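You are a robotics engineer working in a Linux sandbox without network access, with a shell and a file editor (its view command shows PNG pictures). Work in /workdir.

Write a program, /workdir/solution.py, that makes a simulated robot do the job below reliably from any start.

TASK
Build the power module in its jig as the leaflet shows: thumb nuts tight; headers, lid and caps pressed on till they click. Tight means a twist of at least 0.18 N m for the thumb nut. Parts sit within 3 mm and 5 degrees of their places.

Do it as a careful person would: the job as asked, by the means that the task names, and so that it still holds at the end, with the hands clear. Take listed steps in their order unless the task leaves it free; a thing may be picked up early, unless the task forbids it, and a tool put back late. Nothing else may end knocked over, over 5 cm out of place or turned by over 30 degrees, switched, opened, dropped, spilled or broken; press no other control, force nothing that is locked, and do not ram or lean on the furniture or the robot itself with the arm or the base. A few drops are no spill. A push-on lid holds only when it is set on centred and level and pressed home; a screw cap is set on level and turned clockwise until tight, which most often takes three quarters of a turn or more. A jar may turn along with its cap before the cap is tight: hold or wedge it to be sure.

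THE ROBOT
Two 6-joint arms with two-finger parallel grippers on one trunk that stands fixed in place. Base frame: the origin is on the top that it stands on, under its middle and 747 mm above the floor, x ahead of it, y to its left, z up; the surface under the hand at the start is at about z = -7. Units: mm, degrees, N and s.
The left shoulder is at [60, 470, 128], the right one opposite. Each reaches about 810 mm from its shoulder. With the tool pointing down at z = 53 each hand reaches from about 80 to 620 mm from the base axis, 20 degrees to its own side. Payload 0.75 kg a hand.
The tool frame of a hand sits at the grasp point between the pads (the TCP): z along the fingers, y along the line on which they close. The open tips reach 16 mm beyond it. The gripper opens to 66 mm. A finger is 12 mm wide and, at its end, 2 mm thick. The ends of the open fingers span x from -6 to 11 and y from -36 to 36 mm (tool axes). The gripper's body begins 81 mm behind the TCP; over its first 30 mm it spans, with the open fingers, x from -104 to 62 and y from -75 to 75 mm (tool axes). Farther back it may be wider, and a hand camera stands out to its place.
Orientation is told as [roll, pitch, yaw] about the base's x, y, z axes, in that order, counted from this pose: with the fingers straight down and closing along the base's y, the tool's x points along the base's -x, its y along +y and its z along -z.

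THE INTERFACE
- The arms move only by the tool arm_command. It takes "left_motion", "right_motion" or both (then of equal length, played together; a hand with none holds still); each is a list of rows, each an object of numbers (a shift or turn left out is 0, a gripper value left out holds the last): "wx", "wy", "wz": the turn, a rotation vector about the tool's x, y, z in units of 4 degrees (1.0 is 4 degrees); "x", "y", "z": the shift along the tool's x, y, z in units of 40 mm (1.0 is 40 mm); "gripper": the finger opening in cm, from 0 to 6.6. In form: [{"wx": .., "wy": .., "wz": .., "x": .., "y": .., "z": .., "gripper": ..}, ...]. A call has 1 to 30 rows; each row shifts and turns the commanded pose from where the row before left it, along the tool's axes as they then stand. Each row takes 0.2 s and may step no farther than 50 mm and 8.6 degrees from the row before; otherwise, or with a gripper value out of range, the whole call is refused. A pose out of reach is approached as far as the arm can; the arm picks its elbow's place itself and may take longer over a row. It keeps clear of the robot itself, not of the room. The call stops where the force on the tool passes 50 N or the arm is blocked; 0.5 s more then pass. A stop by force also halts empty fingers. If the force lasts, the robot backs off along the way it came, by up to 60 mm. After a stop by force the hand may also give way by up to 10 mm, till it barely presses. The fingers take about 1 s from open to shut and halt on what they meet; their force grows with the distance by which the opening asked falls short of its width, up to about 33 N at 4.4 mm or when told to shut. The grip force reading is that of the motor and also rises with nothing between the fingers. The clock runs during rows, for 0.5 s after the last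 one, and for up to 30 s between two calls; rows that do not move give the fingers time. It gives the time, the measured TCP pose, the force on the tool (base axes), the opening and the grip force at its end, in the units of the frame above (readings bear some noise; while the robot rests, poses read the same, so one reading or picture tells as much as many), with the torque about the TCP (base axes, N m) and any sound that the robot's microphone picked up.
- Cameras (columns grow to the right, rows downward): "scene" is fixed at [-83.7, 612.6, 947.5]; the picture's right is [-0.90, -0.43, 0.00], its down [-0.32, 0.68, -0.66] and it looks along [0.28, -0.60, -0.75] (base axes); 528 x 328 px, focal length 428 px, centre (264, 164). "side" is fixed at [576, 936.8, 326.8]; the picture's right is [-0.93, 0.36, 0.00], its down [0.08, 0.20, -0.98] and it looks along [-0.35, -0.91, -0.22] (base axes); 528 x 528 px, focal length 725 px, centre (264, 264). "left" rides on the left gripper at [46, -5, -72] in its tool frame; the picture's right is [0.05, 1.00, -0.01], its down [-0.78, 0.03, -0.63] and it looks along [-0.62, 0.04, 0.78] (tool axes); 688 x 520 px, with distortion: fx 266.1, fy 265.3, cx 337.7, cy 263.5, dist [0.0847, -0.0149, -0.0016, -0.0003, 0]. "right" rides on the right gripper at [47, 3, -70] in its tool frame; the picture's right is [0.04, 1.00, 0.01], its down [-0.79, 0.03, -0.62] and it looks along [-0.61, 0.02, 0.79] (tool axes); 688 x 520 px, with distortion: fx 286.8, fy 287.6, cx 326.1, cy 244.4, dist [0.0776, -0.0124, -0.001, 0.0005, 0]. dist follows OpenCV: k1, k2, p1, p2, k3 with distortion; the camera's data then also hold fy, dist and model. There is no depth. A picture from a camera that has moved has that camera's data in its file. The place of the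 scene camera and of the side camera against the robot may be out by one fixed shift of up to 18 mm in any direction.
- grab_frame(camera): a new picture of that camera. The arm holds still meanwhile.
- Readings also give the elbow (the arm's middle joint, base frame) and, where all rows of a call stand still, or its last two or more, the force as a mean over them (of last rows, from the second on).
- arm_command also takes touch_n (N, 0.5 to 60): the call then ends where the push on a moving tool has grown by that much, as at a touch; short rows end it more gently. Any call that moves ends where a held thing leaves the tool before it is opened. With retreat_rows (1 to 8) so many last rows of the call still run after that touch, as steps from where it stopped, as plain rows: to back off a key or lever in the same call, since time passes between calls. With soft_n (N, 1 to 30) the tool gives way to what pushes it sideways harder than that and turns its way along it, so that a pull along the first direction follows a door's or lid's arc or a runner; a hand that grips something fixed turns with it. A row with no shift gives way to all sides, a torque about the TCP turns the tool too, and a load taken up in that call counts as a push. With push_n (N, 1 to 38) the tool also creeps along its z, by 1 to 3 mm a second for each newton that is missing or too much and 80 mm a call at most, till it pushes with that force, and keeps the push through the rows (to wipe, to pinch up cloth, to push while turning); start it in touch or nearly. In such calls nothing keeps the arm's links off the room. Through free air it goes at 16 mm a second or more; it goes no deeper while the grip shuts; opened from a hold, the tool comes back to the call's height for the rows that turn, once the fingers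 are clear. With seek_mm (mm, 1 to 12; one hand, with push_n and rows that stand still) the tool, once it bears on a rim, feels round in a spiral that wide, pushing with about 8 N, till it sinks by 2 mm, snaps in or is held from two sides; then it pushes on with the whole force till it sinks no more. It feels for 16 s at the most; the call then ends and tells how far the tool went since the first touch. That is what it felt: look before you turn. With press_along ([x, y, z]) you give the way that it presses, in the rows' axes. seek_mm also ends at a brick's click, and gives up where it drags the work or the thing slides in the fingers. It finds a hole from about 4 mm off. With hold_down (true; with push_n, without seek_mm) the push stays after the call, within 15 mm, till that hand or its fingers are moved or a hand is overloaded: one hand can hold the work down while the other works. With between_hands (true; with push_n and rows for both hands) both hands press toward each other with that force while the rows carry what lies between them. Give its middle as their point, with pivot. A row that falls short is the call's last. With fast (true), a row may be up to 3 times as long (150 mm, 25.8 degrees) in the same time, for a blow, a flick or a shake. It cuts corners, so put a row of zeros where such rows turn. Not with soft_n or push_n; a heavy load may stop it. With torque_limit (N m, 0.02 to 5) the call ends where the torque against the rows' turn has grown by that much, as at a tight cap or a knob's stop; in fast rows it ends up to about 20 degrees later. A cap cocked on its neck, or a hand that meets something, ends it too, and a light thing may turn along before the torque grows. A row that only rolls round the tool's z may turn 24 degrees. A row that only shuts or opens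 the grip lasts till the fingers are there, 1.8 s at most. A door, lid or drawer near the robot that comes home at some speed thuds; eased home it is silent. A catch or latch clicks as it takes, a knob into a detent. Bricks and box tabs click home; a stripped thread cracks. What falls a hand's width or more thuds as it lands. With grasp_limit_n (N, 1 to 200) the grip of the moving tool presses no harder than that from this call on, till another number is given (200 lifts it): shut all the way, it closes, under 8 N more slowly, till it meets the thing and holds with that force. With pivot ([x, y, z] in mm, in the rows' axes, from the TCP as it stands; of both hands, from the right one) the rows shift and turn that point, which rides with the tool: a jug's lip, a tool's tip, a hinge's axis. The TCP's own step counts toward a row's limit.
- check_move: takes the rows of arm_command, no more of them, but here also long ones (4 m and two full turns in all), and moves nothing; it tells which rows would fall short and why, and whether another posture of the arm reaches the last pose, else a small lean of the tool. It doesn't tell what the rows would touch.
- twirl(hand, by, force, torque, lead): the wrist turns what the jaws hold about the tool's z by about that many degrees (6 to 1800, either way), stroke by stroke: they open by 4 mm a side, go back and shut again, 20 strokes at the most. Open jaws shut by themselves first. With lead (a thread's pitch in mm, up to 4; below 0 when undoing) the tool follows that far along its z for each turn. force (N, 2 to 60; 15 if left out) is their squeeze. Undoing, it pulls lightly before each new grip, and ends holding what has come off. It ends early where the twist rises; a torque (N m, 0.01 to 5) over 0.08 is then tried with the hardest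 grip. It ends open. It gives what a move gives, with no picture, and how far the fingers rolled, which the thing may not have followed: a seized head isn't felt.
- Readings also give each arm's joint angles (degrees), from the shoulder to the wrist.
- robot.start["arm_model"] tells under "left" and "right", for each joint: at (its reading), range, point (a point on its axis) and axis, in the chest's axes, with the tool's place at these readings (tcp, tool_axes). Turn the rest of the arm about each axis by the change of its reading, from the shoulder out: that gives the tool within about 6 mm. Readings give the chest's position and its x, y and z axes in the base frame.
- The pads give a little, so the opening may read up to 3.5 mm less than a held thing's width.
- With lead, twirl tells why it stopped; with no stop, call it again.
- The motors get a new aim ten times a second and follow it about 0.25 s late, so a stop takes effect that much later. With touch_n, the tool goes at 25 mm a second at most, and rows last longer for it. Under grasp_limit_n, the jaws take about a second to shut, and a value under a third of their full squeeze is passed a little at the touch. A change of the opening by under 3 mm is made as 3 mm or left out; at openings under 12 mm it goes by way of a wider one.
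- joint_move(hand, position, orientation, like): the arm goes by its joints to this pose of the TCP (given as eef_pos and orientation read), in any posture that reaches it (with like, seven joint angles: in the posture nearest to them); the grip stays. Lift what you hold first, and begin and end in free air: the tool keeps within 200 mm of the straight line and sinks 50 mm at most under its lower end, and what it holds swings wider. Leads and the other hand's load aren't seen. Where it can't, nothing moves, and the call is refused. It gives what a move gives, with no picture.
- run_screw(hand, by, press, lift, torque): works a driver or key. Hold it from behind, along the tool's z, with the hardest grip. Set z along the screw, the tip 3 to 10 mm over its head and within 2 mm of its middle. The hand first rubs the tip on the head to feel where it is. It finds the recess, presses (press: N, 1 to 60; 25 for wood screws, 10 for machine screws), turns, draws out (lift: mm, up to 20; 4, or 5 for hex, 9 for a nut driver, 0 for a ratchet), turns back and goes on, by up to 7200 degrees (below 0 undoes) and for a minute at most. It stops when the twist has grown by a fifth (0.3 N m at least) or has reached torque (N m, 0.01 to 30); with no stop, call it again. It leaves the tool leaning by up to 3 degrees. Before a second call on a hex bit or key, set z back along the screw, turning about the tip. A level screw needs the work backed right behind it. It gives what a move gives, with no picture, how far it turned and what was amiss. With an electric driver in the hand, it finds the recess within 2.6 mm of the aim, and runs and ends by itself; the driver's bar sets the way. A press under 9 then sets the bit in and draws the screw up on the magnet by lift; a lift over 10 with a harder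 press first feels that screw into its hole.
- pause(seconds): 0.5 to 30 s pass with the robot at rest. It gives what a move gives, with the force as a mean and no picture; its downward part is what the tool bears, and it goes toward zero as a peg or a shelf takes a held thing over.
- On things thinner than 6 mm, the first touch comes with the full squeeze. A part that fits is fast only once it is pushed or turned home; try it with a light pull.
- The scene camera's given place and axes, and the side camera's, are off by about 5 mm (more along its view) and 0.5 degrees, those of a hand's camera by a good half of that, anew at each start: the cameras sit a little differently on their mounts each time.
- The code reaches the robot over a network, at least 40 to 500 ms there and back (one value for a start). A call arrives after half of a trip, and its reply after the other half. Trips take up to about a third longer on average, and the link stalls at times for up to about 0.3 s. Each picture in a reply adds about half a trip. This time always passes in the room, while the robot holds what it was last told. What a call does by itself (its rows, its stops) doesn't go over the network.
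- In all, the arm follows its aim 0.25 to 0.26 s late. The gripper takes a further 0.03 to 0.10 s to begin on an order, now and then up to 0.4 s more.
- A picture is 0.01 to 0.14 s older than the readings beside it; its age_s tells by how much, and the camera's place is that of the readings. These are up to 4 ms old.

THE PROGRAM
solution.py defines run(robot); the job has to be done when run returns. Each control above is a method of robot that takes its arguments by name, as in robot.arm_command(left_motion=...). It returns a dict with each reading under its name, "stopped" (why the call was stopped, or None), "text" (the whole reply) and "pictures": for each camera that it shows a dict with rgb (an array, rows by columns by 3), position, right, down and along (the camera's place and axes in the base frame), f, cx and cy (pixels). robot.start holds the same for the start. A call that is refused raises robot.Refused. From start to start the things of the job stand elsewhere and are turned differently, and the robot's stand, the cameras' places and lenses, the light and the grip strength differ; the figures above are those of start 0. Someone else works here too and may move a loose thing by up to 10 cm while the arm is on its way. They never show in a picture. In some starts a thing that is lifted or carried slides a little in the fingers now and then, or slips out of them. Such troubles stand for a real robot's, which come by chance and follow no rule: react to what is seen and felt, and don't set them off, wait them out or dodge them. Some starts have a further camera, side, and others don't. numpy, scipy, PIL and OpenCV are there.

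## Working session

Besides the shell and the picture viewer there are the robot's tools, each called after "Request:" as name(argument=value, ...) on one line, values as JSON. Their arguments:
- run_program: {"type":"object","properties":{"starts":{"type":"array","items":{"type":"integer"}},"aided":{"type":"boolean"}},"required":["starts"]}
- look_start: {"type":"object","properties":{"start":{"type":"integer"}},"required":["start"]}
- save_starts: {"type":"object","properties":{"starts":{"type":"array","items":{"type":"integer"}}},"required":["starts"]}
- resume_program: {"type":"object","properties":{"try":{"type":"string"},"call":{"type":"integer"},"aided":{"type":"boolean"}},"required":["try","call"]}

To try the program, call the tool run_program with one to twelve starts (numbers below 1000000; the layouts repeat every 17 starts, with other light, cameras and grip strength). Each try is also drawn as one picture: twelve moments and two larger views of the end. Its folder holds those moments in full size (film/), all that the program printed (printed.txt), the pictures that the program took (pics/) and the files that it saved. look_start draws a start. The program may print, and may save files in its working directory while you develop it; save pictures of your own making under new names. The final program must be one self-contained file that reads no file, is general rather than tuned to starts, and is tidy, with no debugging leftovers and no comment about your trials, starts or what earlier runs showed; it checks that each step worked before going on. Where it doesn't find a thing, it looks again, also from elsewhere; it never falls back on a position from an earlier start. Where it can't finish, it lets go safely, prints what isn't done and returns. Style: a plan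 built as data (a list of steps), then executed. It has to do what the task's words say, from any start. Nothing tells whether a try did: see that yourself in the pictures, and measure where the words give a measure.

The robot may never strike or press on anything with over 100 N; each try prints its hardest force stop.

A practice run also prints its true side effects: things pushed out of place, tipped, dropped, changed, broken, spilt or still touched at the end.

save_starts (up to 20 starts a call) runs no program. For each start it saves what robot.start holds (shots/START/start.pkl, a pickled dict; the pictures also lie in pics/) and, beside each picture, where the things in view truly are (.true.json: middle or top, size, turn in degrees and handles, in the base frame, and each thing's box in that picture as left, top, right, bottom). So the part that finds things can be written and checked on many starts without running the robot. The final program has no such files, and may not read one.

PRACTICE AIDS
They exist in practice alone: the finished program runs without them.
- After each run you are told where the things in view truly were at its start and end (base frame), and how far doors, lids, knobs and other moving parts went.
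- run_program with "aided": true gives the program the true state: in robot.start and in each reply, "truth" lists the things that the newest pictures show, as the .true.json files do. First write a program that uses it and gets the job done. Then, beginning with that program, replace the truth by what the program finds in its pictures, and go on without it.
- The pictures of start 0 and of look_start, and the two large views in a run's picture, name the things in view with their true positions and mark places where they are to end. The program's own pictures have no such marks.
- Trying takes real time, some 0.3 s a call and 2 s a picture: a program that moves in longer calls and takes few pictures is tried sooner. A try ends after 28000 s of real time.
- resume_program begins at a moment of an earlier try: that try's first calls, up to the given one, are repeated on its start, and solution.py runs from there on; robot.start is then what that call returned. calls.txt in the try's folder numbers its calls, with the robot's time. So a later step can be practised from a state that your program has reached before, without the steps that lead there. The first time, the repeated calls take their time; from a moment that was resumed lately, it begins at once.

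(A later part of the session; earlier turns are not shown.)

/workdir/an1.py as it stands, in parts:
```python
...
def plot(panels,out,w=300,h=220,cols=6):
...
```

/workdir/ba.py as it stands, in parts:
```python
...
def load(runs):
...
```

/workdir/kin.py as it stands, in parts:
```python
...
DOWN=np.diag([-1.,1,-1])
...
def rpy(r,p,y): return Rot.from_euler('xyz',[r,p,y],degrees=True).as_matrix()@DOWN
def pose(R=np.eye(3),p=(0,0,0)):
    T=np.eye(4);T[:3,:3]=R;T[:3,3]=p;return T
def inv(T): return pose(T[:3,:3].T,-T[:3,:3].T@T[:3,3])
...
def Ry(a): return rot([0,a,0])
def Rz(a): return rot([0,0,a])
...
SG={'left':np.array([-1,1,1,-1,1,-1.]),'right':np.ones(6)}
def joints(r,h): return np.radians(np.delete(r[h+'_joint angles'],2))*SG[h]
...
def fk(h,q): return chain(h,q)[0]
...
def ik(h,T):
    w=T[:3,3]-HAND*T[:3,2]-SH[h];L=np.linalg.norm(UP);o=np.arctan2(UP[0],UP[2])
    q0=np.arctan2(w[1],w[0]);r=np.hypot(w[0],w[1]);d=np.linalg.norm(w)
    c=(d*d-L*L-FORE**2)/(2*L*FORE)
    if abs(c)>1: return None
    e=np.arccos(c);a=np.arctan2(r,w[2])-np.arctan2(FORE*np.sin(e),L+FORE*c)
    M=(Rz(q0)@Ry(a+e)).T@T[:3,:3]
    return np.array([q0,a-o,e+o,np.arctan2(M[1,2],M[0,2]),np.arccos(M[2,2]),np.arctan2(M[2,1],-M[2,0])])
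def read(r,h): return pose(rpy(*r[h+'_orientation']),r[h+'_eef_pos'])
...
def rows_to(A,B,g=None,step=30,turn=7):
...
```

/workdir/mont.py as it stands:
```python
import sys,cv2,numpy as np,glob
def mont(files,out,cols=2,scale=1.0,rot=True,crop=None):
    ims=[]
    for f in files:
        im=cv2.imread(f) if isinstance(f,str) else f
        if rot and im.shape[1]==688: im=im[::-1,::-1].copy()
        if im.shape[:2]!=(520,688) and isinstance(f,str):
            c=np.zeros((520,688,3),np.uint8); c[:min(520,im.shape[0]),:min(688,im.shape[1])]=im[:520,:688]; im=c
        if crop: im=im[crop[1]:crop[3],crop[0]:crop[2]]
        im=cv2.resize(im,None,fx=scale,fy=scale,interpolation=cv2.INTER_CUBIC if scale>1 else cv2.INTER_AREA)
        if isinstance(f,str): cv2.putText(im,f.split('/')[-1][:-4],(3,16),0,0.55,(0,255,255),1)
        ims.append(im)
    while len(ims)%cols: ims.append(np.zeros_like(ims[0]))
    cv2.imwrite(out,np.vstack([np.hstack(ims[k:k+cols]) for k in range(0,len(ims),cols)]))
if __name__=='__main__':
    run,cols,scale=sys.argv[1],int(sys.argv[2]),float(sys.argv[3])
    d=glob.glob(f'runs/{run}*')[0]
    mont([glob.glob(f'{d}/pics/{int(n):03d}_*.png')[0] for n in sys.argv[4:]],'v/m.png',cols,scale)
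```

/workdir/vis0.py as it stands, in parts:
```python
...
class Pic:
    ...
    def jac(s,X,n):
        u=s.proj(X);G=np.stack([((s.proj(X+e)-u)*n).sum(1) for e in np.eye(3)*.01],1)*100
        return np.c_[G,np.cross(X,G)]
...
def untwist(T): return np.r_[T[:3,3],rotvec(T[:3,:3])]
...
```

Request:
run_program(starts=[0])

```text
start 0: the program ran to its end; ended at 295 s after 256 calls; force stops 0; side effects: none; picture: runs/005_start0/film.png
truly, at the start (base frame, mm): copper base plate middle [313.0, 196.0, 8.0], turned -92.0 degrees; module housing middle [199.0, 226.0, 7.0], turned 133.0 degrees; chip substrate middle [437.0, -349.0, 10.0], turned 180.0 degrees; chip substrate middle [300.0, -266.0, 16.0], turned -151.0 degrees; chip substrate middle [194.0, -455.0, 13.0], turned -128.0 degrees; thumb nut middle [427.0, -471.0, 5.0], turned -18.0 degrees; thumb nut middle [386.0, -217.0, 5.0], turned -141.0 degrees; blue signal header middle [40.0, -145.0, -4.0], turned 38.0 degrees; green signal header middle [306.0, -328.0, 2.0], turned 152.0 degrees; yellow signal header middle [0.0, -193.0, -4.0], turned 30.0 degrees; module lid middle [448.0, 82.0, 4.0], turned -96.0 degrees; terminal cap middle [59.0, -305.0, -1.0], turned -160.0 degrees; terminal cap middle [163.0, -97.0, -1.0], turned -75.0 degrees; terminal cap middle [75.0, -53.0, -1.0], turned -23.0 degrees; leaflet middle [573.0, -106.0, 125.0], turned -102.0 degrees
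truly, at the end (base frame, mm): copper base plate middle [313.0, 196.0, 8.0], turned -92.0 degrees; module housing middle [199.0, 226.0, 7.0], turned 133.0 degrees; chip substrate middle [437.0, -349.0, 10.0], turned 180.0 degrees; chip substrate middle [300.0, -266.0, 16.0], turned -151.0 degrees; chip substrate middle [194.0, -455.0, 13.0], turned -128.0 degrees; thumb nut middle [427.0, -471.0, 5.0], turned -18.0 degrees; thumb nut middle [386.0, -217.0, 5.0], turned -141.0 degrees; blue signal header middle [40.0, -145.0, -4.0], turned 38.0 degrees; green signal header middle [306.0, -328.0, 2.0], turned 152.0 degrees; yellow signal header middle [0.0, -193.0, -4.0], turned 30.0 degrees; module lid middle [448.0, 82.0, 4.0], turned -96.0 degrees; terminal cap middle [59.0, -305.0, -1.0], turned -160.0 degrees; terminal cap middle [163.0, -97.0, -1.0], turned -75.0 degrees; terminal cap middle [75.0, -53.0, -1.0], turned -23.0 degrees; leaflet middle [573.0, -106.0, 125.0], turned -102.0 degrees
4.57, -6.12, 27.43]
[ -4.2  -4.6 -33.4]
[330.1, -82.4, 30.6] [0.72, -0.18, 3.18] 35.3
[330.1, -82.3, 29.4] [0.54, 0.22, 3.6] 33.3
[330.0, -82.5, 27.0] [0.92, 1.84, 3.39] 31.3
[330.1, -82.6, 24.8] [0.32, 0.33, 3.55] 29.3
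[330.0, -82.8, 23.2] [1.15, 1.45, 3.38] 27.3
[330.1, -82.6, 21.8] [1.34, 1.95, 3.47] 25.3
[330.4, -82.2, 19.7] [1.17, 1.87, 3.89] 23.3
[330.3, -82.1, 18.6] [1.3, 1.22, 3.76] 21.3
[330.1, -83.7, 14.6] [0.79, 0.34, 3.15] 19.3
[330.3, -84.2, 12.5] [-0.01, -1.09, 3.29] 17.3
[330.0, -84.2, 11.1] [-0.42, -2.42, 4.65] 15.3
[330.2, -83.8, 11.1] [-1.05, -1.87, 7.11] 13.3
[330.2, -83.7, 11.1] [-2.77, -5.59, 10.68] 11.3
[330.2, -83.7, 11.1] [-3.92, -5.9, 13.69] 9.3
[330.2, -83.7, 11.1] [-6.17, -7.32, 16.59] 7.3
[330.1, -83.7, 11.1] [-6.83, -8.98, 19.4] 5.3
[0, 0, -10] [330.0, -83.6, 11.0] [-0.9, -40.4, -0.1] [0.65, 1.08, 4.01] [-0.02, 0.02, -0.08] [0.49 2.01 5.23]
[0, 0, -20] [330.1, -83.7, 11.0] [-0.9, -40.5, 0.0] [0.8, 3.59, 11.03] [-0.03, -0.06, -0.18] [-2.32 -3.33 -5.57]
[0, 0, -30] [330.2, -83.8, 11.0] [-1.1, -40.6, 0.2] [0.81, 2.42, 18.52] [0.12, 0.11, 0.04] [ -5.23  -8.92 -16.15]
[6, 0, -30] [330.2, -83.6, 11.2] [-1.0, -40.6, 0.3] [-6.49, 2.34, 19.54] [0.1, 0.06, 0.11] [ 10.77 -19.05 -14.79]
[-6, 0, -30] [330.2, -84.0, 10.9] [-1.3, -40.8, 0.6] [8.43, 5.65, 17.84] [-0.06, -0.06, -0.17] [-21.57   0.5  -17.61]
[0, 6, -30] [330.1, -83.8, 10.9] [-1.3, -40.8, 0.8] [3.24, -3.92, 15.92] [0.1, -0.16, 0.01] [-14.9    2.83 -12.95]
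[0, -6, -30] [330.2, -83.6, 11.2] [-1.3, -40.7, 0.8] [-1.72, 7.16, 19.36] [0.07, -0.08, 0.0] [  4.07 -21.14 -19.39]
[0, 0, -30] [330.2, -83.7, 11.0] [-1.3, -40.7, 0.8] [1.33, 2.06, 17.19] [0.17, -0.09, 0.11] [ -5.23  -9.02 -16.15]
[0, 0, -20] [330.1, -83.6, 11.0] [-1.3, -40.6, 0.5] [-0.21, -2.32, 9.68] [0.17, -0.07, 0.14] [-2.32 -3.43 -5.57]
[0, 0, -10] [330.0, -83.6, 11.0] [-1.2, -40.6, 0.4] [-0.15, -0.28, 4.49] [0.0, 0.04, 0.2] [0.49 2.01 5.23]
[0, 0, 0] [329.6, -83.5, 10.9] [-1.0, -40.3, -0.1] [-0.83, -3.07, -3.78] [0.16, -0.04, 0.0] [ 3.51  7.1  16.35]
clock: 291.3
right_eef_pos: [331.0, -80.3, 10.9]
right_orientation: [1.0, -41.8, -2.1]
right_wrist_force: [-13.6, -17.1, 28.3]
right_mean force: [-11.49, -14.05, 22.28]
right_moment: [-0.33, 0.34, 0.03]
right_grip_width: 0.0
right_gripper_force: 26.1
right_joint angles: [70.6, 28.3, 0.0, 104.5, -57.5, 48.4, 112.8]
right_elbow: [125.2, -285.9, 364.0]
right joints allow a turn about the tool's z of: [60.0, -290.0]
[331.0, -80.3, 10.9] [-13.88, -16.41, 27.85]
[ -2.6  -1.  -29.5]
```

```bash
cd /workdir; head -42 runs/005_start0/printed.txt; cat > an15.py <<'E'
from ba import *
from an1 import plot
P=[];h='right'
L=pickle.load(open(f'runs/005_start0/log.pkl','rb'))
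for tag in ('j0','j3','j4','j1','tiny','rep'):
    D=np.degrees([np.r_[ik(h,e['cmd']),ik(h,read(e['r'],h))] for e in L if e['tag']==tag]);n=np.arange(len(D))
    for j in range(6): P.append((f'{tag} q{j}',D[:,j]-D[0,j] if tag==f'j{j}' else n,D[:,6+j]-D[0,j],n>=24))
plot(P,'v/m.png',280,150)
E
OMP_NUM_THREADS=1 python3 an15.py
```

```text
[336.6, -83.4, 28.0] [4.42, 6.71, -0.24] 39.0
[336.8, -83.1, 27.9] [4.29, 5.95, 0.86] 37.0
[336.5, -83.3, 26.2] [3.88, 5.66, 1.16] 35.0
[336.6, -83.2, 25.5] [3.45, 4.58, 1.78] 33.0
[337.4, -82.5, 25.1] [2.17, 2.77, 2.58] 31.0
[336.9, -83.1, 24.1] [1.91, 2.65, 2.69] 29.0
[337.0, -82.9, 23.6] [1.62, 1.8, 3.09] 27.0
[337.3, -82.7, 22.0] [1.14, 1.35, 3.22] 25.0
[337.7, -82.2, 20.1] [1.18, 1.26, 3.53] 23.0
[337.7, -82.6, 18.8] [1.23, 1.8, 3.32] 21.0
[337.7, -82.1, 16.3] [1.22, 1.27, 3.14] 19.0
[337.3, -82.6, 14.5] [1.11, 0.98, 3.21] 17.0
[337.4, -82.6, 13.1] [0.97, 1.51, 3.38] 15.0
[336.6, -83.8, 10.2] [1.31, 1.72, 3.14] 13.0
[336.8, -83.6, 7.8] [1.2, 1.45, 3.34] 11.0
[336.9, -83.4, 6.6] [0.69, 1.37, 5.27] 9.0
[0, 0, -10] [336.8, -83.4, 6.5] [0.0, 0.4, 60.5] [5.75, 9.05, 3.26] [-0.12, 0.04, -0.01] [1.97 2.63 7.44]
[0, 0, -20] [336.8, -83.6, 6.6] [-0.1, 0.2, 60.5] [5.36, 7.86, 10.63] [-0.07, 0.13, -0.02] [-1.44 -1.94 -3.57]
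[0, 0, -30] [336.8, -83.7, 6.6] [-0.1, 0.0, 60.6] [3.81, 5.54, 16.39] [0.18, -0.03, -0.03] [ -5.01  -6.81 -14.28]
[6, 0, -30] [336.9, -83.5, 6.8] [0.2, 0.0, 60.4] [-4.27, 4.62, 16.95] [-0.11, 0.07, 0.03] [ 12.39 -16.78 -12.51]
[-6, 0, -30] [336.8, -83.9, 6.5] [-0.4, 0.1, 60.9] [9.14, 3.01, 17.15] [-0.07, 0.13, -0.03] [-22.83   2.34 -16.12]
[0, 6, -30] [336.8, -83.7, 6.5] [-0.4, 0.0, 61.0] [2.19, -3.15, 15.9] [0.05, -0.16, -0.11] [-14.6    4.38 -11.43]
[0, -6, -30] [336.9, -83.6, 6.8] [0.2, 0.0, 60.5] [2.16, 9.8, 17.52] [-0.11, 0.1, 0.06] [  4.04 -18.35 -17.19]
[0, 0, -30] [336.9, -83.8, 6.6] [0.1, 0.0, 60.4] [2.04, 3.51, 17.06] [0.22, -0.06, -0.08] [ -5.11  -6.71 -14.28]
[0, 0, -20] [336.8, -83.6, 6.6] [0.0, 0.1, 60.6] [0.95, 0.76, 7.61] [0.14, -0.1, 0.0] [-1.44 -1.94 -3.57]
[0, 0, -10] [336.1, -85.5, 6.4] [-0.1, 0.7, 60.7] [3.52, 5.06, 3.12] [-0.2, 0.07, 0.03] [2.67 4.73 7.54]
[0, 0, 0] [337.1, -83.8, 8.6] [-0.2, 0.0, 60.7] [4.18, 5.97, -3.0] [-0.03, -0.03, -0.05] [ 4.93  7.57 16.46]
clock: 238.4
right_eef_pos: [340.1, -80.2, 6.8]
right_orientation: [-0.4, -1.9, 60.6]
right_wrist_force: [-4.3, -7.1, 27.1]
right_mean force: [-2.62, -3.32, 20.85]
right_moment: [-0.64, 0.41, -0.06]
right_grip_width: 0.0
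right_gripper_force: 26.2
right_joint angles: [54.4, 32.2, 0.0, 86.5, -0.2, 59.5, -6.2]
right_elbow: [182.0, -299.0, 350.1]
right joints allow a turn about the tool's z of: [180.0, -170.0]
[340.1, -80.2, 6.8] [-4.57, -6.12, 27.43]
[ -4.2  -4.6 -33.4]
[330.1, -82.4, 30.6] [0.72, -0.18, 3.18] 35.3
[330.1, -82.3, 29.4] [0.54, 0.22, 3.6] 33.3
```

View /workdir/v/m.png

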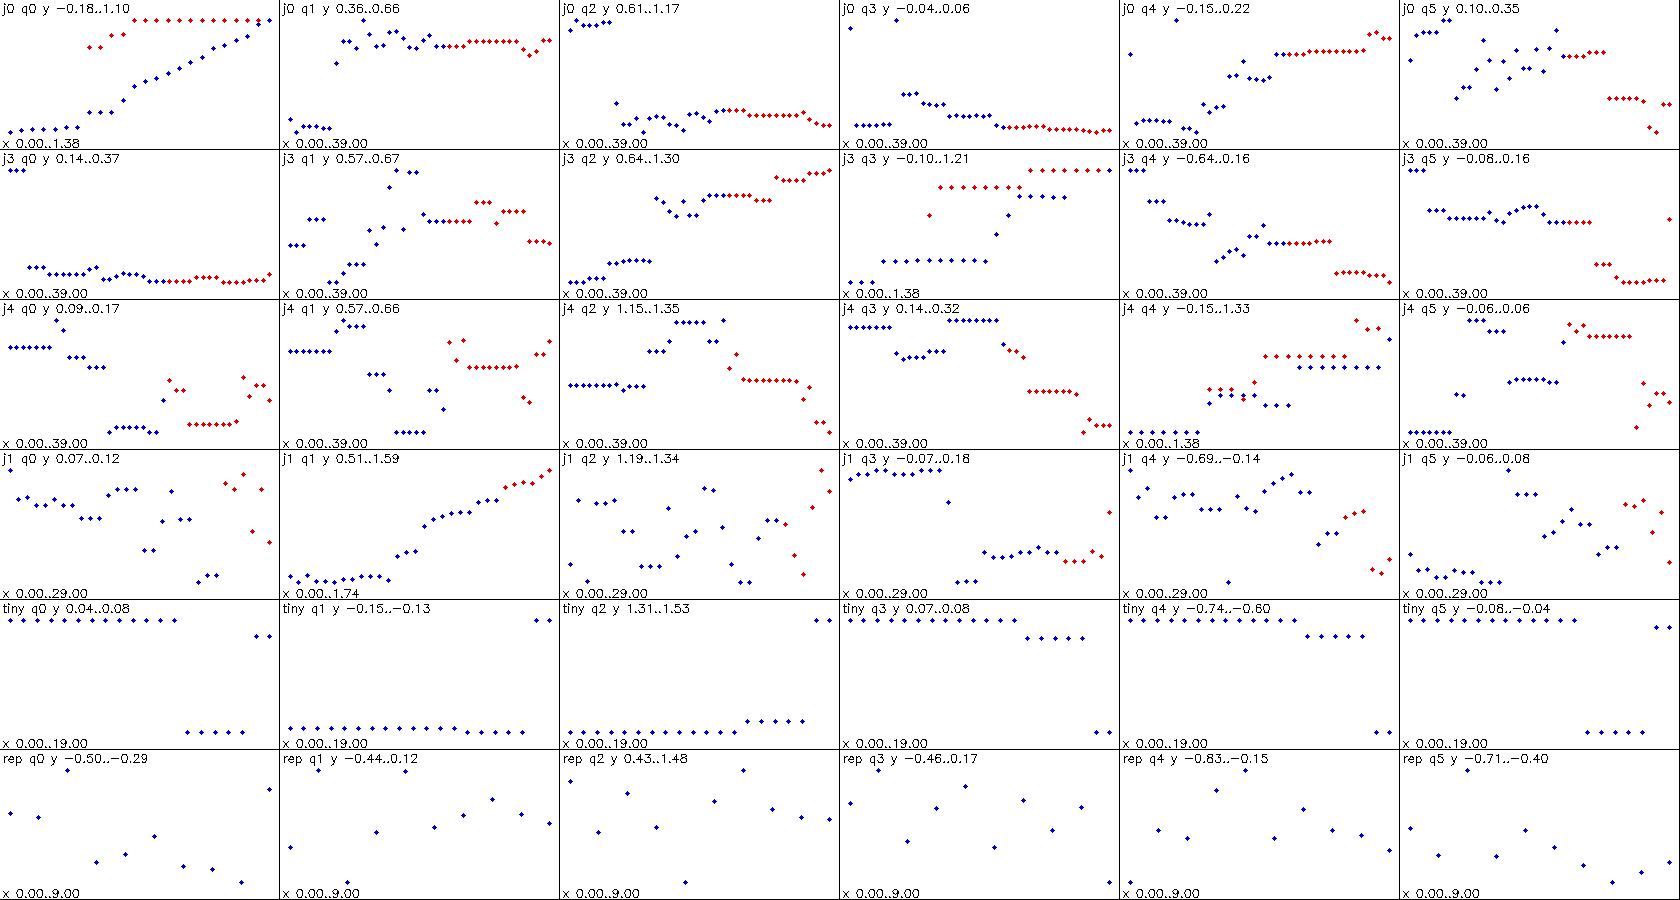

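```bash
cd /workdir; cat > an15.py <<'E'
from ba import *
from an1 import plot
P=[];h='right'
L=pickle.load(open(f'runs/005_start0/log.pkl','rb'))
for tag in ('j3','rep'):
  for e in L:
    if e['tag']!=tag: continue
    r=e['r'];T=read(r,h);q=ik(h,T);J=jac(h,q);tau=J[:3].T@np.array(r[h+'_wrist_force'])/1000+J[3:].T@np.array(r[h+'_moment'])
    print(tag,r['clock'],untwist(inv(e['cmd'])@T)/U,np.degrees(q-ik(h,e['cmd'])),np.degrees(joints(r,h)).round(1),tau[3].round(2))
E
OMP_NUM_THREADS=1 python3 an15.py
```

```text
j3 38.1 [ 4.63  3.19  8.1  -0.04  1.41 -0.24] [ 0.37  0.6   0.64 -0.1   0.16  0.16] [55.1 30.4 82.2  0.  68.9 -5.6] 0.1
j3 39.0 [ 4.65  2.99  8.11  0.01  1.41 -0.26] [ 0.37  0.6   0.64 -0.16  0.16  0.16] [55.1 30.4 82.2  0.  68.9 -5.6] 0.14
j3 39.9 [ 4.67  2.79  8.11  0.07  1.42 -0.28] [ 0.37  0.6   0.64 -0.22  0.16  0.16] [55.1 30.4 82.2  0.  68.9 -5.6] 0.05
j3 40.8 [ 4.15  1.63  8.41 -0.08  1.22 -0.1 ] [ 0.17  0.62  0.66 -0.04 -0.06  0.08] [55.  30.4 82.2  0.2 68.6 -5.6] -0.04
j3 41.7 [ 4.17  1.42  8.41 -0.02  1.23 -0.12] [ 0.17  0.62  0.66 -0.1  -0.06  0.08] [55.  30.4 82.2  0.2 68.6 -5.6] 0.1
j3 42.6 [ 4.19  1.22  8.41  0.04  1.23 -0.14] [ 0.17  0.62  0.66 -0.16 -0.06  0.08] [55.  30.4 82.2  0.2 68.6 -5.6] 0.13
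j3 43.5 [ 4.16  0.93  8.41  0.09  1.14 -0.17] [ 0.15  0.57  0.75 -0.21 -0.2   0.06] [55.  30.4 82.2  0.2 68.6 -5.6] 0.08
j3 44.4 [ 4.18  0.72  8.41  0.15  1.14 -0.19] [ 0.15  0.57  0.75 -0.27 -0.2   0.06] [55.  30.4 82.2  0.2 68.6 -5.6] -0.07
j3 45.3 [ 4.2   0.52  8.51  0.2   1.15 -0.21] [ 0.15  0.58  0.76 -0.33 -0.22  0.06] [55.  30.4 82.3  0.2 68.5 -5.6] -0.01
j3 46.1 [ 4.22  0.31  8.61  0.26  1.16 -0.23] [ 0.15  0.59  0.77 -0.39 -0.23  0.06] [55.  30.4 82.3  0.2 68.5 -5.6] 0.06
j3 47.0 [ 4.24  0.11  8.61  0.31  1.16 -0.25] [ 0.15  0.59  0.77 -0.45 -0.23  0.06] [55.  30.4 82.3  0.2 68.5 -5.6] -0.27
j3 47.9 [ 4.26 -0.09  8.61  0.37  1.17 -0.27] [ 0.15  0.59  0.77 -0.51 -0.23  0.06] [55.  30.4 82.3  0.2 68.5 -5.6] 0.1
j3 48.8 [ 4.55 -0.23  8.81  0.43  1.27 -0.29] [ 0.16  0.61  0.76 -0.58 -0.15  0.07] [55.  30.4 82.3  0.2 68.5 -5.6] -0.01
j3 49.9 [ 5.36  0.71 10.52  0.18  1.28 -0.21] [ 0.17  0.6   1.14 -0.32 -0.49  0.06] [55.  30.4 82.7  0.5 68.2 -5.6] -0.18
j3 50.8 [ 5.32  1.   10.53  0.04  1.28 -0.13] [ 0.14  0.62  1.11 -0.16 -0.46  0.05] [55.  30.4 82.7  0.7 68.2 -5.6] -0.01
j3 51.7 [ 5.15  1.48 10.54 -0.11  1.29 -0.05] [ 0.14  0.65  1.06 -0.01 -0.42  0.07] [55.  30.4 82.7  0.9 68.2 -5.6] 0.23
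j3 52.6 [ 5.09  1.32 10.54 -0.05  1.29 -0.07] [ 0.15  0.67  1.03 -0.07 -0.41  0.08] [55.  30.4 82.7  1.  68.2 -5.7] -0.03
j3 53.5 [ 5.38  1.19 10.54  0.    1.3  -0.09] [ 0.16  0.62  1.12 -0.13 -0.44  0.08] [55.  30.4 82.7  1.  68.3 -5.7] 0.14
j3 54.4 [ 5.49  0.93 10.54  0.06  1.4  -0.11] [ 0.15  0.66  1.04 -0.2  -0.31  0.09] [55.  30.4 82.7  1.  68.3 -5.7] -0.08
j3 55.2 [ 5.51  0.73 10.54  0.11  1.41 -0.13] [ 0.15  0.66  1.04 -0.26 -0.31  0.09] [55.  30.4 82.7  1.  68.3 -5.7] 0.04
j3 56.1 [ 6.13  1.56 10.66 -0.13  1.51 -0.05] [ 0.15  0.63  1.13 -0.   -0.24  0.07] [55.  30.4 82.7  1.2 68.5 -5.6] 0.15
j3 57.0 [ 5.88  1.28 10.76 -0.08  1.42 -0.07] [ 0.14  0.62  1.15 -0.05 -0.36  0.05] [55.  30.4 82.7  1.2 68.4 -5.6] -0.11
j3 57.9 [ 5.9   1.07 10.76 -0.02  1.42 -0.09] [ 0.14  0.62  1.15 -0.11 -0.36  0.05] [55.  30.4 82.7  1.2 68.4 -5.6] -0.03
j3 58.8 [ 5.92  0.86 10.76  0.04  1.43 -0.11] [ 0.14  0.62  1.15 -0.17 -0.36  0.05] [55.  30.4 82.7  1.2 68.4 -5.6] 0.02
j3 59.7 [ 5.9   1.07 10.76 -0.02  1.42 -0.09] [ 0.14  0.62  1.15 -0.11 -0.36  0.05] [55.  30.4 82.7  1.2 68.4 -5.6] 0.19
j3 60.6 [ 5.88  1.28 10.76 -0.08  1.42 -0.07] [ 0.14  0.62  1.15 -0.05 -0.36  0.05] [55.  30.4 82.7  1.2 68.4 -5.6] -0.02
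j3 61.5 [ 5.86  1.48 10.76 -0.13  1.41 -0.05] [ 0.14  0.62  1.15  0.01 -0.36  0.05] [55.  30.4 82.7  1.2 68.4 -5.6] 0.11
j3 62.4 [ 5.84  1.69 10.76 -0.19  1.41 -0.03] [ 0.14  0.62  1.15  0.07 -0.36  0.05] [55.  30.4 82.7  1.2 68.4 -5.6] 0.0
j3 63.2 [ 5.73  1.95 10.76 -0.24  1.4  -0.11] [ 0.15  0.64  1.13  0.12 -0.35 -0.04] [55.  30.4 82.7  1.2 68.4 -5.7] 0.07
j3 64.1 [ 5.71  2.15 10.76 -0.3   1.4  -0.09] [ 0.15  0.64  1.13  0.18 -0.35 -0.04] [55.  30.4 82.7  1.2 68.4 -5.7] 0.21
j3 65.0 [ 5.69  2.36 10.76 -0.35  1.39 -0.06] [ 0.15  0.64  1.13  0.24 -0.35 -0.04] [55.  30.4 82.7  1.2 68.4 -5.7] 0.08
j3 65.9 [ 5.63  1.89 11.25 -0.21  1.29 -0.15] [ 0.15  0.62  1.26  0.1  -0.58 -0.07] [55.  30.4 82.8  1.  68.1 -5.7] 0.18
j3 66.8 [ 5.56  2.01 11.24 -0.26  1.28 -0.13] [ 0.14  0.63  1.24  0.16 -0.57 -0.08] [55.  30.4 82.8  1.  68.1 -5.7] 0.18
j3 67.7 [ 5.54  2.22 11.24 -0.32  1.28 -0.11] [ 0.14  0.63  1.24  0.22 -0.57 -0.08] [55.  30.4 82.8  1.  68.1 -5.7] 0.19
j3 68.6 [ 5.51  2.42 11.24 -0.38  1.27 -0.08] [ 0.14  0.63  1.24  0.28 -0.57 -0.08] [55.  30.4 82.8  1.  68.1 -5.7] 0.14
j3 69.5 [ 5.49  2.63 11.24 -0.43  1.27 -0.06] [ 0.14  0.63  1.24  0.34 -0.57 -0.08] [55.  30.4 82.8  1.  68.1 -5.7] 0.2
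j3 70.4 [ 5.61  2.87 11.24 -0.49  1.26 -0.04] [ 0.14  0.61  1.28  0.4  -0.59 -0.07] [55.  30.4 82.8  1.  68.1 -5.7] 0.15
j3 71.2 [ 5.59  3.08 11.23 -0.54  1.25 -0.02] [ 0.14  0.61  1.28  0.46 -0.59 -0.07] [55.  30.4 82.8  1.  68.1 -5.7] 0.19
j3 72.1 [ 5.56  3.29 11.23 -0.6   1.25  0.  ] [ 0.14  0.61  1.28  0.52 -0.59 -0.07] [55.  30.4 82.8  1.  68.1 -5.7] 0.18
j3 73.0 [ 5.58  2.55 11.32 -0.36  1.24  0.02] [ 0.15  0.6   1.3   0.26 -0.64  0.06] [55.  30.4 82.8  0.8 68.1 -5.7] 0.16
rep 155.6 [ 4.47 -2.77  4.47 -0.03  0.28 -0.18] [-0.38 -0.26  1.38 -0.02 -0.83 -0.56] [54.4 31.3 82.9  0.4 68.4 -6.3] -0.37
rep 158.2 [ 3.43 -2.32  5.34 -0.23  0.48 -0.18] [-0.38  0.12  0.89  0.17 -0.51 -0.63] [54.4 31.7 82.5  0.7 68.6 -6.4] -0.11
rep 160.8 [ 4.54 -2.75  2.47  0.17  0.28 -0.18] [-0.29 -0.44  1.26 -0.23 -0.56 -0.4 ] [54.5 31.2 82.7  0.3 68.7 -6.1] -0.33
rep 163.3 [ 4.25 -3.63  2.95 -0.03  0.48 -0.18] [-0.47 -0.19  0.94 -0.05 -0.27 -0.64] [54.3 31.5 82.4  0.4 69.  -6.3] -0.22
rep 166.0 [ 2.25 -3.3   2.98 -0.13  0.38 -0.08] [-0.45  0.11  0.43  0.08 -0.15 -0.57] [54.4 31.7 82.   0.5 69.  -6.3] -0.22
rep 170.4 [ 4.63 -3.9   4.37  0.18  0.48 -0.28] [-0.42 -0.17  1.19 -0.26 -0.56 -0.61] [54.4 31.4 82.7  0.2 68.7 -6.3] -0.27
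rep 174.8 [ 6.88 -3.29  6.26 -0.12  0.98 -0.17] [-0.48 -0.11  1.48  0.   -0.39 -0.66] [54.3 31.5 83.   0.5 68.8 -6.3] -0.08
rep 179.1 [ 4.59 -4.13  5.16  0.08  0.58 -0.28] [-0.48 -0.03  1.11 -0.17 -0.52 -0.71] [54.3 31.6 82.6  0.3 68.8 -6.4] -0.15
rep 183.5 [ 3.92 -3.95  4.14 -0.03  0.38 -0.18] [-0.5  -0.1   1.03 -0.04 -0.55 -0.68] [54.3 31.4 82.7  0.4 68.6 -6.3] -0.28
rep 187.9 [ 3.49 -3.92  3.72  0.39  0.28 -0.48] [-0.33 -0.15  1.02 -0.46 -0.63 -0.65] [54.4 31.4 82.5  0.  68.6 -6.4] -0.32
```

```bash
cd /workdir; cat > an15.py <<'E'
from ba import *
from an1 import plot
P=[]
L=[e for e in pickle.load(open(f'runs/005_start0/log.pkl','rb')) if e['tag'] in ('j0','j3','j4','j1','tiny')]
for h,js in (('right',(1,2,3,4)),('left',(2,))):
  D=[]
  for e in L:
    r=e['r'];T=read(r,h);q=ik(h,T);J=jac(h,q);tau=J[:3].T@np.array(r[h+'_wrist_force'])/1000+J[3:].T@np.array(r[h+'_moment'])
    D.append(np.r_[tau,np.degrees(q),r['clock']])
  D=np.array(D);c=[e['tag'] in ('j3','j1') for e in L]
  for j in js: P+=[(f'{h} tau{j}',D[:,-1],D[:,j],c),(f'{h} q{j}',D[:,-1],D[:,6+j],c)]
plot(P,'v/m.png',800,160,2)
E
OMP_NUM_THREADS=1 python3 an15.py
```

```text
(no output)
```

View /workdir/v/m.png

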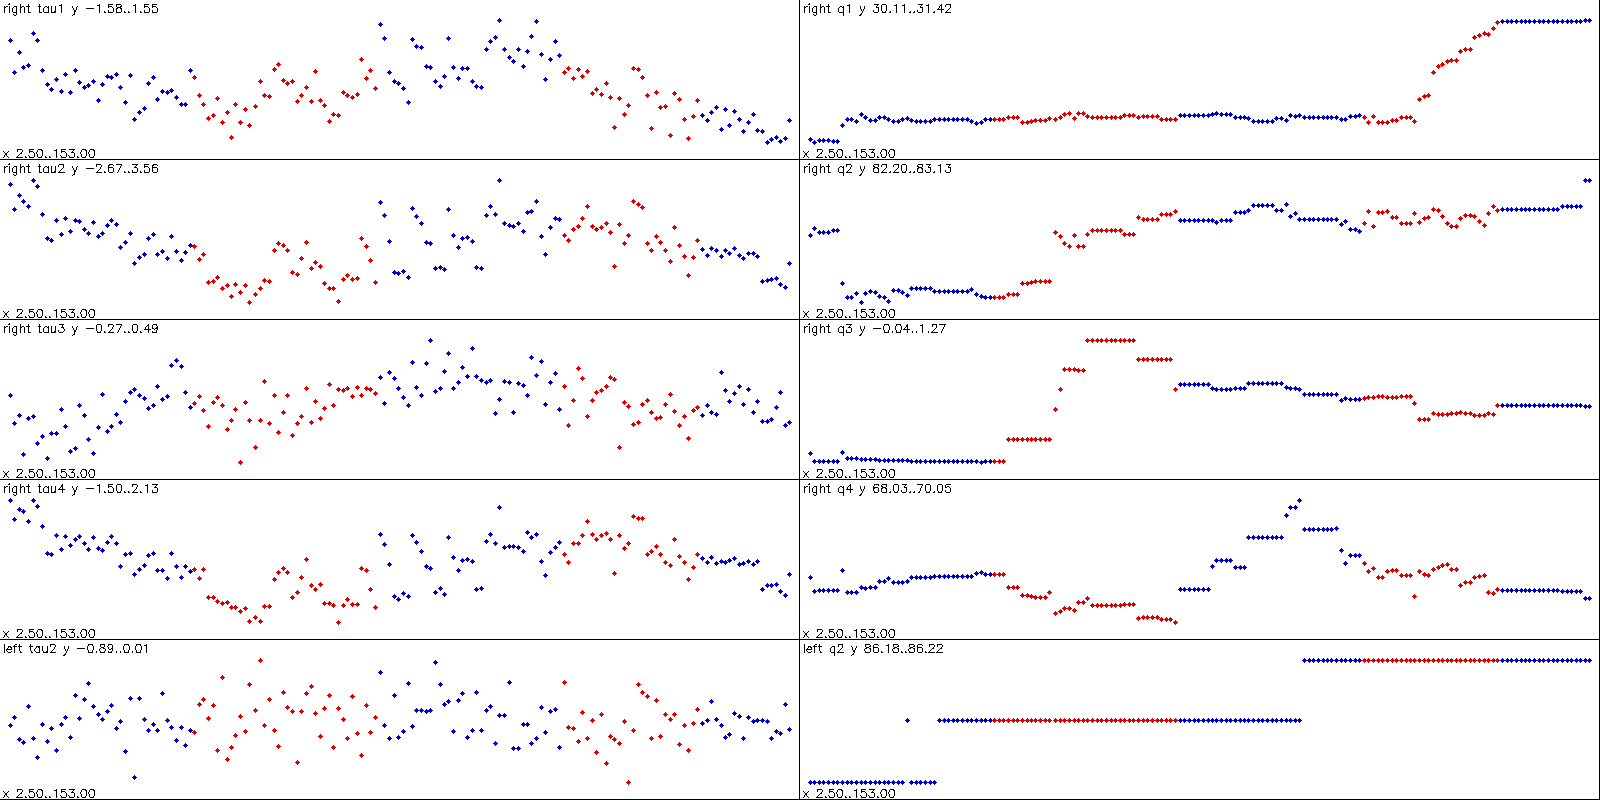

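```bash
cd /workdir; cat > solution.py <<'E'
import sys; sys.path.insert(0,'/workdir')
import pickle,time
from kin import *
np.set_printoptions(precision=2,suppress=True,linewidth=200)
LOG=[]
def run(robot):
    last=robot.start;h='right'
    cmd=read(last,h)
    def go(qs,tag=''):
        nonlocal last,cmd
        rows=[]
        for q in qs: T=fk(h,q);rows+=rows_to(cmd,T,None,45,8);cmd=T
        last=robot.arm_command(**{h+'_motion':rows})
        if last['stopped']: print(last['stopped']);cmd=read(last,h)
        LOG.append(dict(h=h,cmd=cmd,r=last,tag=tag))
    def jm(T,tag=''):
        nonlocal last,cmd
        last=robot.joint_move(hand=h,position=list(T[:3,3]),orientation=list(Rot.from_matrix(T[:3,:3]@DOWN).as_euler('xyz',degrees=True)))
        cmd=T;LOG.append(dict(h=h,cmd=T,r=last,tag=tag))
    T=pose(rpy(0,0,60),[340,-80,60]);jm(T);q=ik(h,T);E=np.radians(np.eye(6));d=np.radians(2)
    dith=lambda q,a,n:[q+a*E[5],q]*n
    for tag,qs in (('plain',[q-d/2,q]),('hold',[q-d/2,q,q,q]),('dith',[q-d/2]+dith(q,-1.5,3)),('bigd',[q-d/2]+dith(q,-6,2))):
        for i in range(7): go([q-d]);go(qs,tag)
    for i in range(7): go([q-d]);jm(T,'jm')
    for j in (4,3):
        for i in range(16): q=q+.08*E[j];go(dith(q,-1.5,2),f'd{j}')
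    for j in (4,3):
        for i in range(12): q=q+.08*E[j];jm(fk(h,q),f'm{j}')
    for i in range(8): q=q+.5*E[4];go([q],'b4')
    for i in range(8): go([q]*10,'still')
    pickle.dump(LOG,open('log.pkl','wb'))
E
cat > an15.py <<'E'
from ba import *
h='right'
L=pickle.load(open(f'runs/006_start0/log.pkl','rb'))
for tag in ('plain','hold','dith','bigd','jm','d4','d3','m4','m3','b4','still'):
    S=[e for e in L if e['tag']==tag]
    D=np.array([np.r_[np.degrees(ik(h,read(e['r'],h))-ik(h,e['cmd'])),untwist(inv(e['cmd'])@read(e['r'],h))/U,np.array(e['r'][h+'_wrist_force'])@[.58,.81,0],e['r']['clock']] for e in S])
    print(tag,'mean',D.mean(0)[:6],'sd',D.std(0)[:12],'dt',np.diff(D[:,-1]).mean().round(1))
    for j in ((3,) if tag[-1]=='3' else (2,4,12)): print('   ',j,D[:,j])
E
```

```text
(no output)
```

Request:
run_program(starts=[0])

```text
start 0: the program ran to its end; ended at 183 s after 143 calls; force stops 0; side effects: none; picture: runs/006_start0/film.png
truly, at the start (base frame, mm): copper base plate middle [313.0, 196.0, 8.0], turned -92.0 degrees; module housing middle [199.0, 226.0, 7.0], turned 133.0 degrees; chip substrate middle [437.0, -349.0, 10.0], turned 180.0 degrees; chip substrate middle [300.0, -266.0, 16.0], turned -151.0 degrees; chip substrate middle [194.0, -455.0, 13.0], turned -128.0 degrees; thumb nut middle [427.0, -471.0, 5.0], turned -18.0 degrees; thumb nut middle [386.0, -217.0, 5.0], turned -141.0 degrees; blue signal header middle [40.0, -145.0, -4.0], turned 38.0 degrees; green signal header middle [306.0, -328.0, 2.0], turned 152.0 degrees; yellow signal header middle [0.0, -193.0, -4.0], turned 30.0 degrees; module lid middle [448.0, 82.0, 4.0], turned -96.0 degrees; terminal cap middle [59.0, -305.0,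 -1.0], turned -160.0 degrees; terminal cap middle [163.0, -97.0, -1.0], turned -75.0 degrees; terminal cap middle [75.0, -53.0, -1.0], turned -23.0 degrees; leaflet middle [573.0, -106.0, 125.0], turned -102.0 degrees
truly, at the end (base frame, mm): copper base plate middle [313.0, 196.0, 8.0], turned -92.0 degrees; module housing middle [199.0, 226.0, 7.0], turned 133.0 degrees; chip substrate middle [437.0, -349.0, 10.0], turned 180.0 degrees; chip substrate middle [300.0, -266.0, 16.0], turned -151.0 degrees; chip substrate middle [194.0, -455.0, 13.0], turned -128.0 degrees; thumb nut middle [427.0, -471.0, 5.0], turned -18.0 degrees; thumb nut middle [386.0, -217.0, 5.0], turned -141.0 degrees; blue signal header middle [40.0, -145.0, -4.0], turned 38.0 degrees; green signal header middle [306.0, -328.0, 2.0], turned 152.0 degrees; yellow signal header middle [0.0, -193.0, -4.0], turned 30.0 degrees; module lid middle [448.0, 82.0, 4.0], turned -96.0 degrees; terminal cap middle [59.0, -305.0, -1.0], turned -160.0 degrees; terminal cap middle [163.0, -97.0, -1.0], turned -75.0 degrees; terminal cap middle [75.0, -53.0, -1.0], turned -23.0 degrees; leaflet middle [573.0, -106.0, 125.0], turned -102.0 degrees
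```

```bash
cd /workdir; OMP_NUM_THREADS=1 python3 an15.py
```

```text
plain mean [-0.29  0.4   0.15 -0.22 -0.21 -0.37] sd [0.13 0.12 0.17 0.09 0.13 0.18 0.48 0.88 0.68 0.09 0.12 0.17] dt 2.0
    2 [ 0.45  0.31  0.13  0.06  0.03 -0.08  0.13]
    4 [-0.38 -0.39 -0.16 -0.22 -0.12 -0.02 -0.17]
    12 [ 0.29  0.13 -0.01  0.95 -0.54  2.03  2.02]
hold mean [-0.26  0.34  0.19 -0.22 -0.05 -0.23] sd [0.08 0.11 0.2  0.08 0.19 0.14 0.46 0.51 0.69 0.07 0.08 0.18] dt 2.4
    2 [-0.02  0.17  0.21  0.6   0.17  0.25 -0.06]
    4 [ 0.04 -0.17  0.08 -0.41 -0.13  0.01  0.24]
    12 [1.4  2.14 1.8  0.91 0.73 1.61 1.04]
dith mean [-0.32  0.49  0.25 -0.03  0.03 -0.59] sd [0.1  0.07 0.13 0.08 0.11 0.17 0.68 0.86 0.32 0.07 0.14 0.18] dt 3.0
    2 [0.21 0.46 0.32 0.12 0.33 0.24 0.04]
    4 [-0.08  0.05 -0.06  0.01 -0.09  0.23  0.13]
    12 [ 2.99 -3.53  0.27  1.8  -2.23 -3.8   1.44]
bigd mean [-0.39  0.36  0.28 -0.06 -0.03 -0.68] sd [0.05 0.11 0.12 0.04 0.08 0.08 0.4  0.55 0.85 0.03 0.11 0.06] dt 2.6
    2 [0.37 0.39 0.37 0.06 0.29 0.36 0.15]
    4 [-0.15 -0.   -0.09  0.05 -0.04 -0.07  0.1 ]
    12 [-0.49 -0.17  2.15  2.82 -0.47  1.11  4.18]
jm mean [-0.17  0.37  0.05 -0.22 -0.2  -0.32] sd [0.04 0.06 0.1  0.09 0.13 0.07 0.15 0.24 0.12 0.08 0.09 0.05] dt 1.8
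    2 [ 0.05 -0.18  0.13  0.01  0.11  0.16  0.09]
    4 [-0.15  0.07 -0.39 -0.14 -0.26 -0.27 -0.25]
    12 [0.72 1.69 2.11 1.56 1.92 1.39 1.84]
d4 mean [-0.09  0.73  0.51  0.05 -0.04 -0.58] sd [0.02 0.02 0.12 0.09 0.18 0.12 0.82 0.24 0.66 0.07 0.21 0.11] dt 1.5
    2 [0.27 0.43 0.39 0.39 0.41 0.41 0.41 0.57 0.56 0.66 0.63 0.68 0.64 0.62 0.57 0.6 ]
    4 [-0.    0.4   0.15 -0.03 -0.12 -0.2  -0.28 -0.13 -0.01 -0.08 -0.24 -0.14 -0.1   0.03 -0.12  0.28]
    12 [ 4.93 -8.86  1.25  2.36  0.36  6.36  6.36 -0.41 -0.83 -1.41  3.21  1.34 -2.54 -3.41 -3.56 -7.42]
d3 mean [-0.09  0.74  0.62 -0.01 -0.08 -0.42] sd [0.02 0.02 0.04 0.07 0.16 0.16 0.49 0.28 0.12 0.07 0.15 0.16] dt 1.5
    3 [-0.07 -0.04 -0.12  0.06  0.03  0.05 -0.01 -0.06 -0.05  0.01 -0.09  0.05  0.17 -0.1   0.03 -0.04]
m4 mean [-0.08  0.74  0.63  0.02 -0.2  -0.28] sd [0.02 0.01 0.03 0.06 0.19 0.03 0.53 0.09 0.1  0.08 0.16 0.01] dt 0.9
    2 [0.65 0.65 0.65 0.65 0.65 0.66 0.57 0.57 0.57 0.62 0.62 0.62]
    4 [-0.22 -0.3  -0.38 -0.46 -0.54  0.02  0.07 -0.01 -0.09 -0.09 -0.17 -0.25]
    12 [-4.56 -2.06  0.16  4.52  4.17 -6.78 -7.06 -7.46  0.7  -2.64 -2.91  0.13]
m3 mean [-0.1   0.74  0.61 -0.17 -0.22 -0.21] sd [0.01 0.01 0.01 0.11 0.14 0.11 0.48 0.46 0.07 0.11 0.15 0.11] dt 0.9
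    3 [-0.01 -0.09 -0.17 -0.25 -0.01 -0.08 -0.16 -0.24 -0.32 -0.39 -0.08 -0.16]
b4 mean [-0.09  0.73  0.63 -0.07 -0.28 -0.07] sd [0.01 0.02 0.03 0.03 0.13 0.02 0.46 0.13 0.09 0.03 0.12 0.03] dt 0.9
    2 [0.64 0.63 0.67 0.59 0.64 0.67 0.65 0.59]
    4 [-0.31 -0.27 -0.31  0.04 -0.38 -0.39 -0.38 -0.27]
    12 [-1.38 -2.05 -2.49 -7.85  1.46 -0.01 -0.38 -2.91]
still mean [-0.08  0.77  0.59 -0.04 -0.27 -0.07] sd [0. 0. 0. 0. 0. 0. 0. 0. 0. 0. 0. 0.] dt 2.7
    2 [0.59 0.59 0.59 0.59 0.59 0.59 0.59 0.59]
    4 [-0.27 -0.27 -0.27 -0.27 -0.27 -0.27 -0.27 -0.27]
    12 [-2.03 -2.56 -2.36 -1.93 -2.56 -2.35 -2.62 -2.86]
```

```bash
cd /workdir
cat > solution.py <<'E'
import sys; sys.path.insert(0,'/workdir')
import pickle,time
from kin import *
LOG=[]
def run(robot):
    last=robot.start
    def jm(h,T):
        nonlocal last
        q=np.degrees(ik(h,T))*SG[h]
        last=robot.joint_move(hand=h,position=list(T[:3,3]),orientation=list(Rot.from_matrix(T[:3,:3]@DOWN).as_euler('xyz',degrees=True)),like=list(np.insert(q,2,0)))
    jm('right',pose(Rz(np.radians(62))@Ry(np.radians(-62))@DOWN,[290,-60,110]))
    jm('left',pose(Rz(np.radians(-65))@Ry(np.radians(-5))@DOWN,[270,-5,225]))
    for g in (2.4,6.6):
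      last=robot.arm_command(right_motion=[dict(gripper=g)])
      for a in range(-165,166,15) if g<3 else range(165,-166,-30):
        jm('right',pose(Rz(np.radians(62))@Ry(np.radians(-45))@DOWN@Rz(np.radians(a)),[290,-60,80]))
        LOG.append(dict(r=last,pic=robot.grab_frame(camera='left')['pictures']['left']))
    jm('left',pose(Rz(np.radians(-65))@Ry(np.radians(-25))@DOWN,[275,0,160]))
    last=robot.arm_command(right_motion=[dict(gripper=2.4)])
    for a in range(-165,166,15):
        jm('right',pose(Rz(np.radians(62))@Ry(np.radians(-45))@DOWN@Rz(np.radians(a)),[290,-60,80]))
        LOG.append(dict(r=last,pic=robot.grab_frame(camera='left')['pictures']['left']))
    pickle.dump(LOG,open('log.pkl','wb'))
E
```

```text
(no output)
```

Request:
run_program(starts=[0])

```text
start 0: the program ran to its end; ended at 110 s after 122 calls; force stops 0; side effects: none; picture: runs/007_start0/film.png
truly, at the start (base frame, mm): copper base plate middle [313.0, 196.0, 8.0], turned -92.0 degrees; module housing middle [199.0, 226.0, 7.0], turned 133.0 degrees; chip substrate middle [437.0, -349.0, 10.0], turned 180.0 degrees; chip substrate middle [300.0, -266.0, 16.0], turned -151.0 degrees; chip substrate middle [194.0, -455.0, 13.0], turned -128.0 degrees; thumb nut middle [427.0, -471.0, 5.0], turned -18.0 degrees; thumb nut middle [386.0, -217.0, 5.0], turned -141.0 degrees; blue signal header middle [40.0, -145.0, -4.0], turned 38.0 degrees; green signal header middle [306.0, -328.0, 2.0], turned 152.0 degrees; yellow signal header middle [0.0, -193.0, -4.0], turned 30.0 degrees; module lid middle [448.0, 82.0, 4.0], turned -96.0 degrees; terminal cap middle [59.0, -305.0, -1.0], turned -160.0 degrees; terminal cap middle [163.0, -97.0,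 -1.0], turned -75.0 degrees; terminal cap middle [75.0, -53.0, -1.0], turned -23.0 degrees; leaflet middle [573.0, -106.0, 125.0], turned -102.0 degrees
truly, at the end (base frame, mm): copper base plate middle [313.0, 196.0, 8.0], turned -92.0 degrees; module housing middle [199.0, 226.0, 7.0], turned 133.0 degrees; chip substrate middle [437.0, -349.0, 10.0], turned 180.0 degrees; chip substrate middle [300.0, -266.0, 16.0], turned -151.0 degrees; chip substrate middle [194.0, -455.0, 13.0], turned -128.0 degrees; thumb nut middle [427.0, -471.0, 5.0], turned -18.0 degrees; thumb nut middle [386.0, -217.0, 5.0], turned -141.0 degrees; blue signal header middle [40.0, -145.0, -4.0], turned 38.0 degrees; green signal header middle [306.0, -328.0, 2.0], turned 152.0 degrees; yellow signal header middle [0.0, -193.0, -4.0], turned 30.0 degrees; module lid middle [448.0, 82.0, 4.0], turned -96.0 degrees; terminal cap middle [59.0, -305.0, -1.0], turned -160.0 degrees; terminal cap middle [163.0, -97.0, -1.0], turned -75.0 degrees; terminal cap middle [75.0, -53.0, -1.0], turned -23.0 degrees; leaflet middle [573.0, -106.0, 125.0], turned -102.0 degrees
```

```bash
cd /workdir; python3 -c "
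import pickle
from mont import mont
L=pickle.load(open('runs/007_start0/log.pkl','rb'))
mont([L[i]['pic']['rgb'][...,::-1] for i in (5,11,26,40,46,52)],'v/m.png',3,.9)
"
```

```text
(no output)
```

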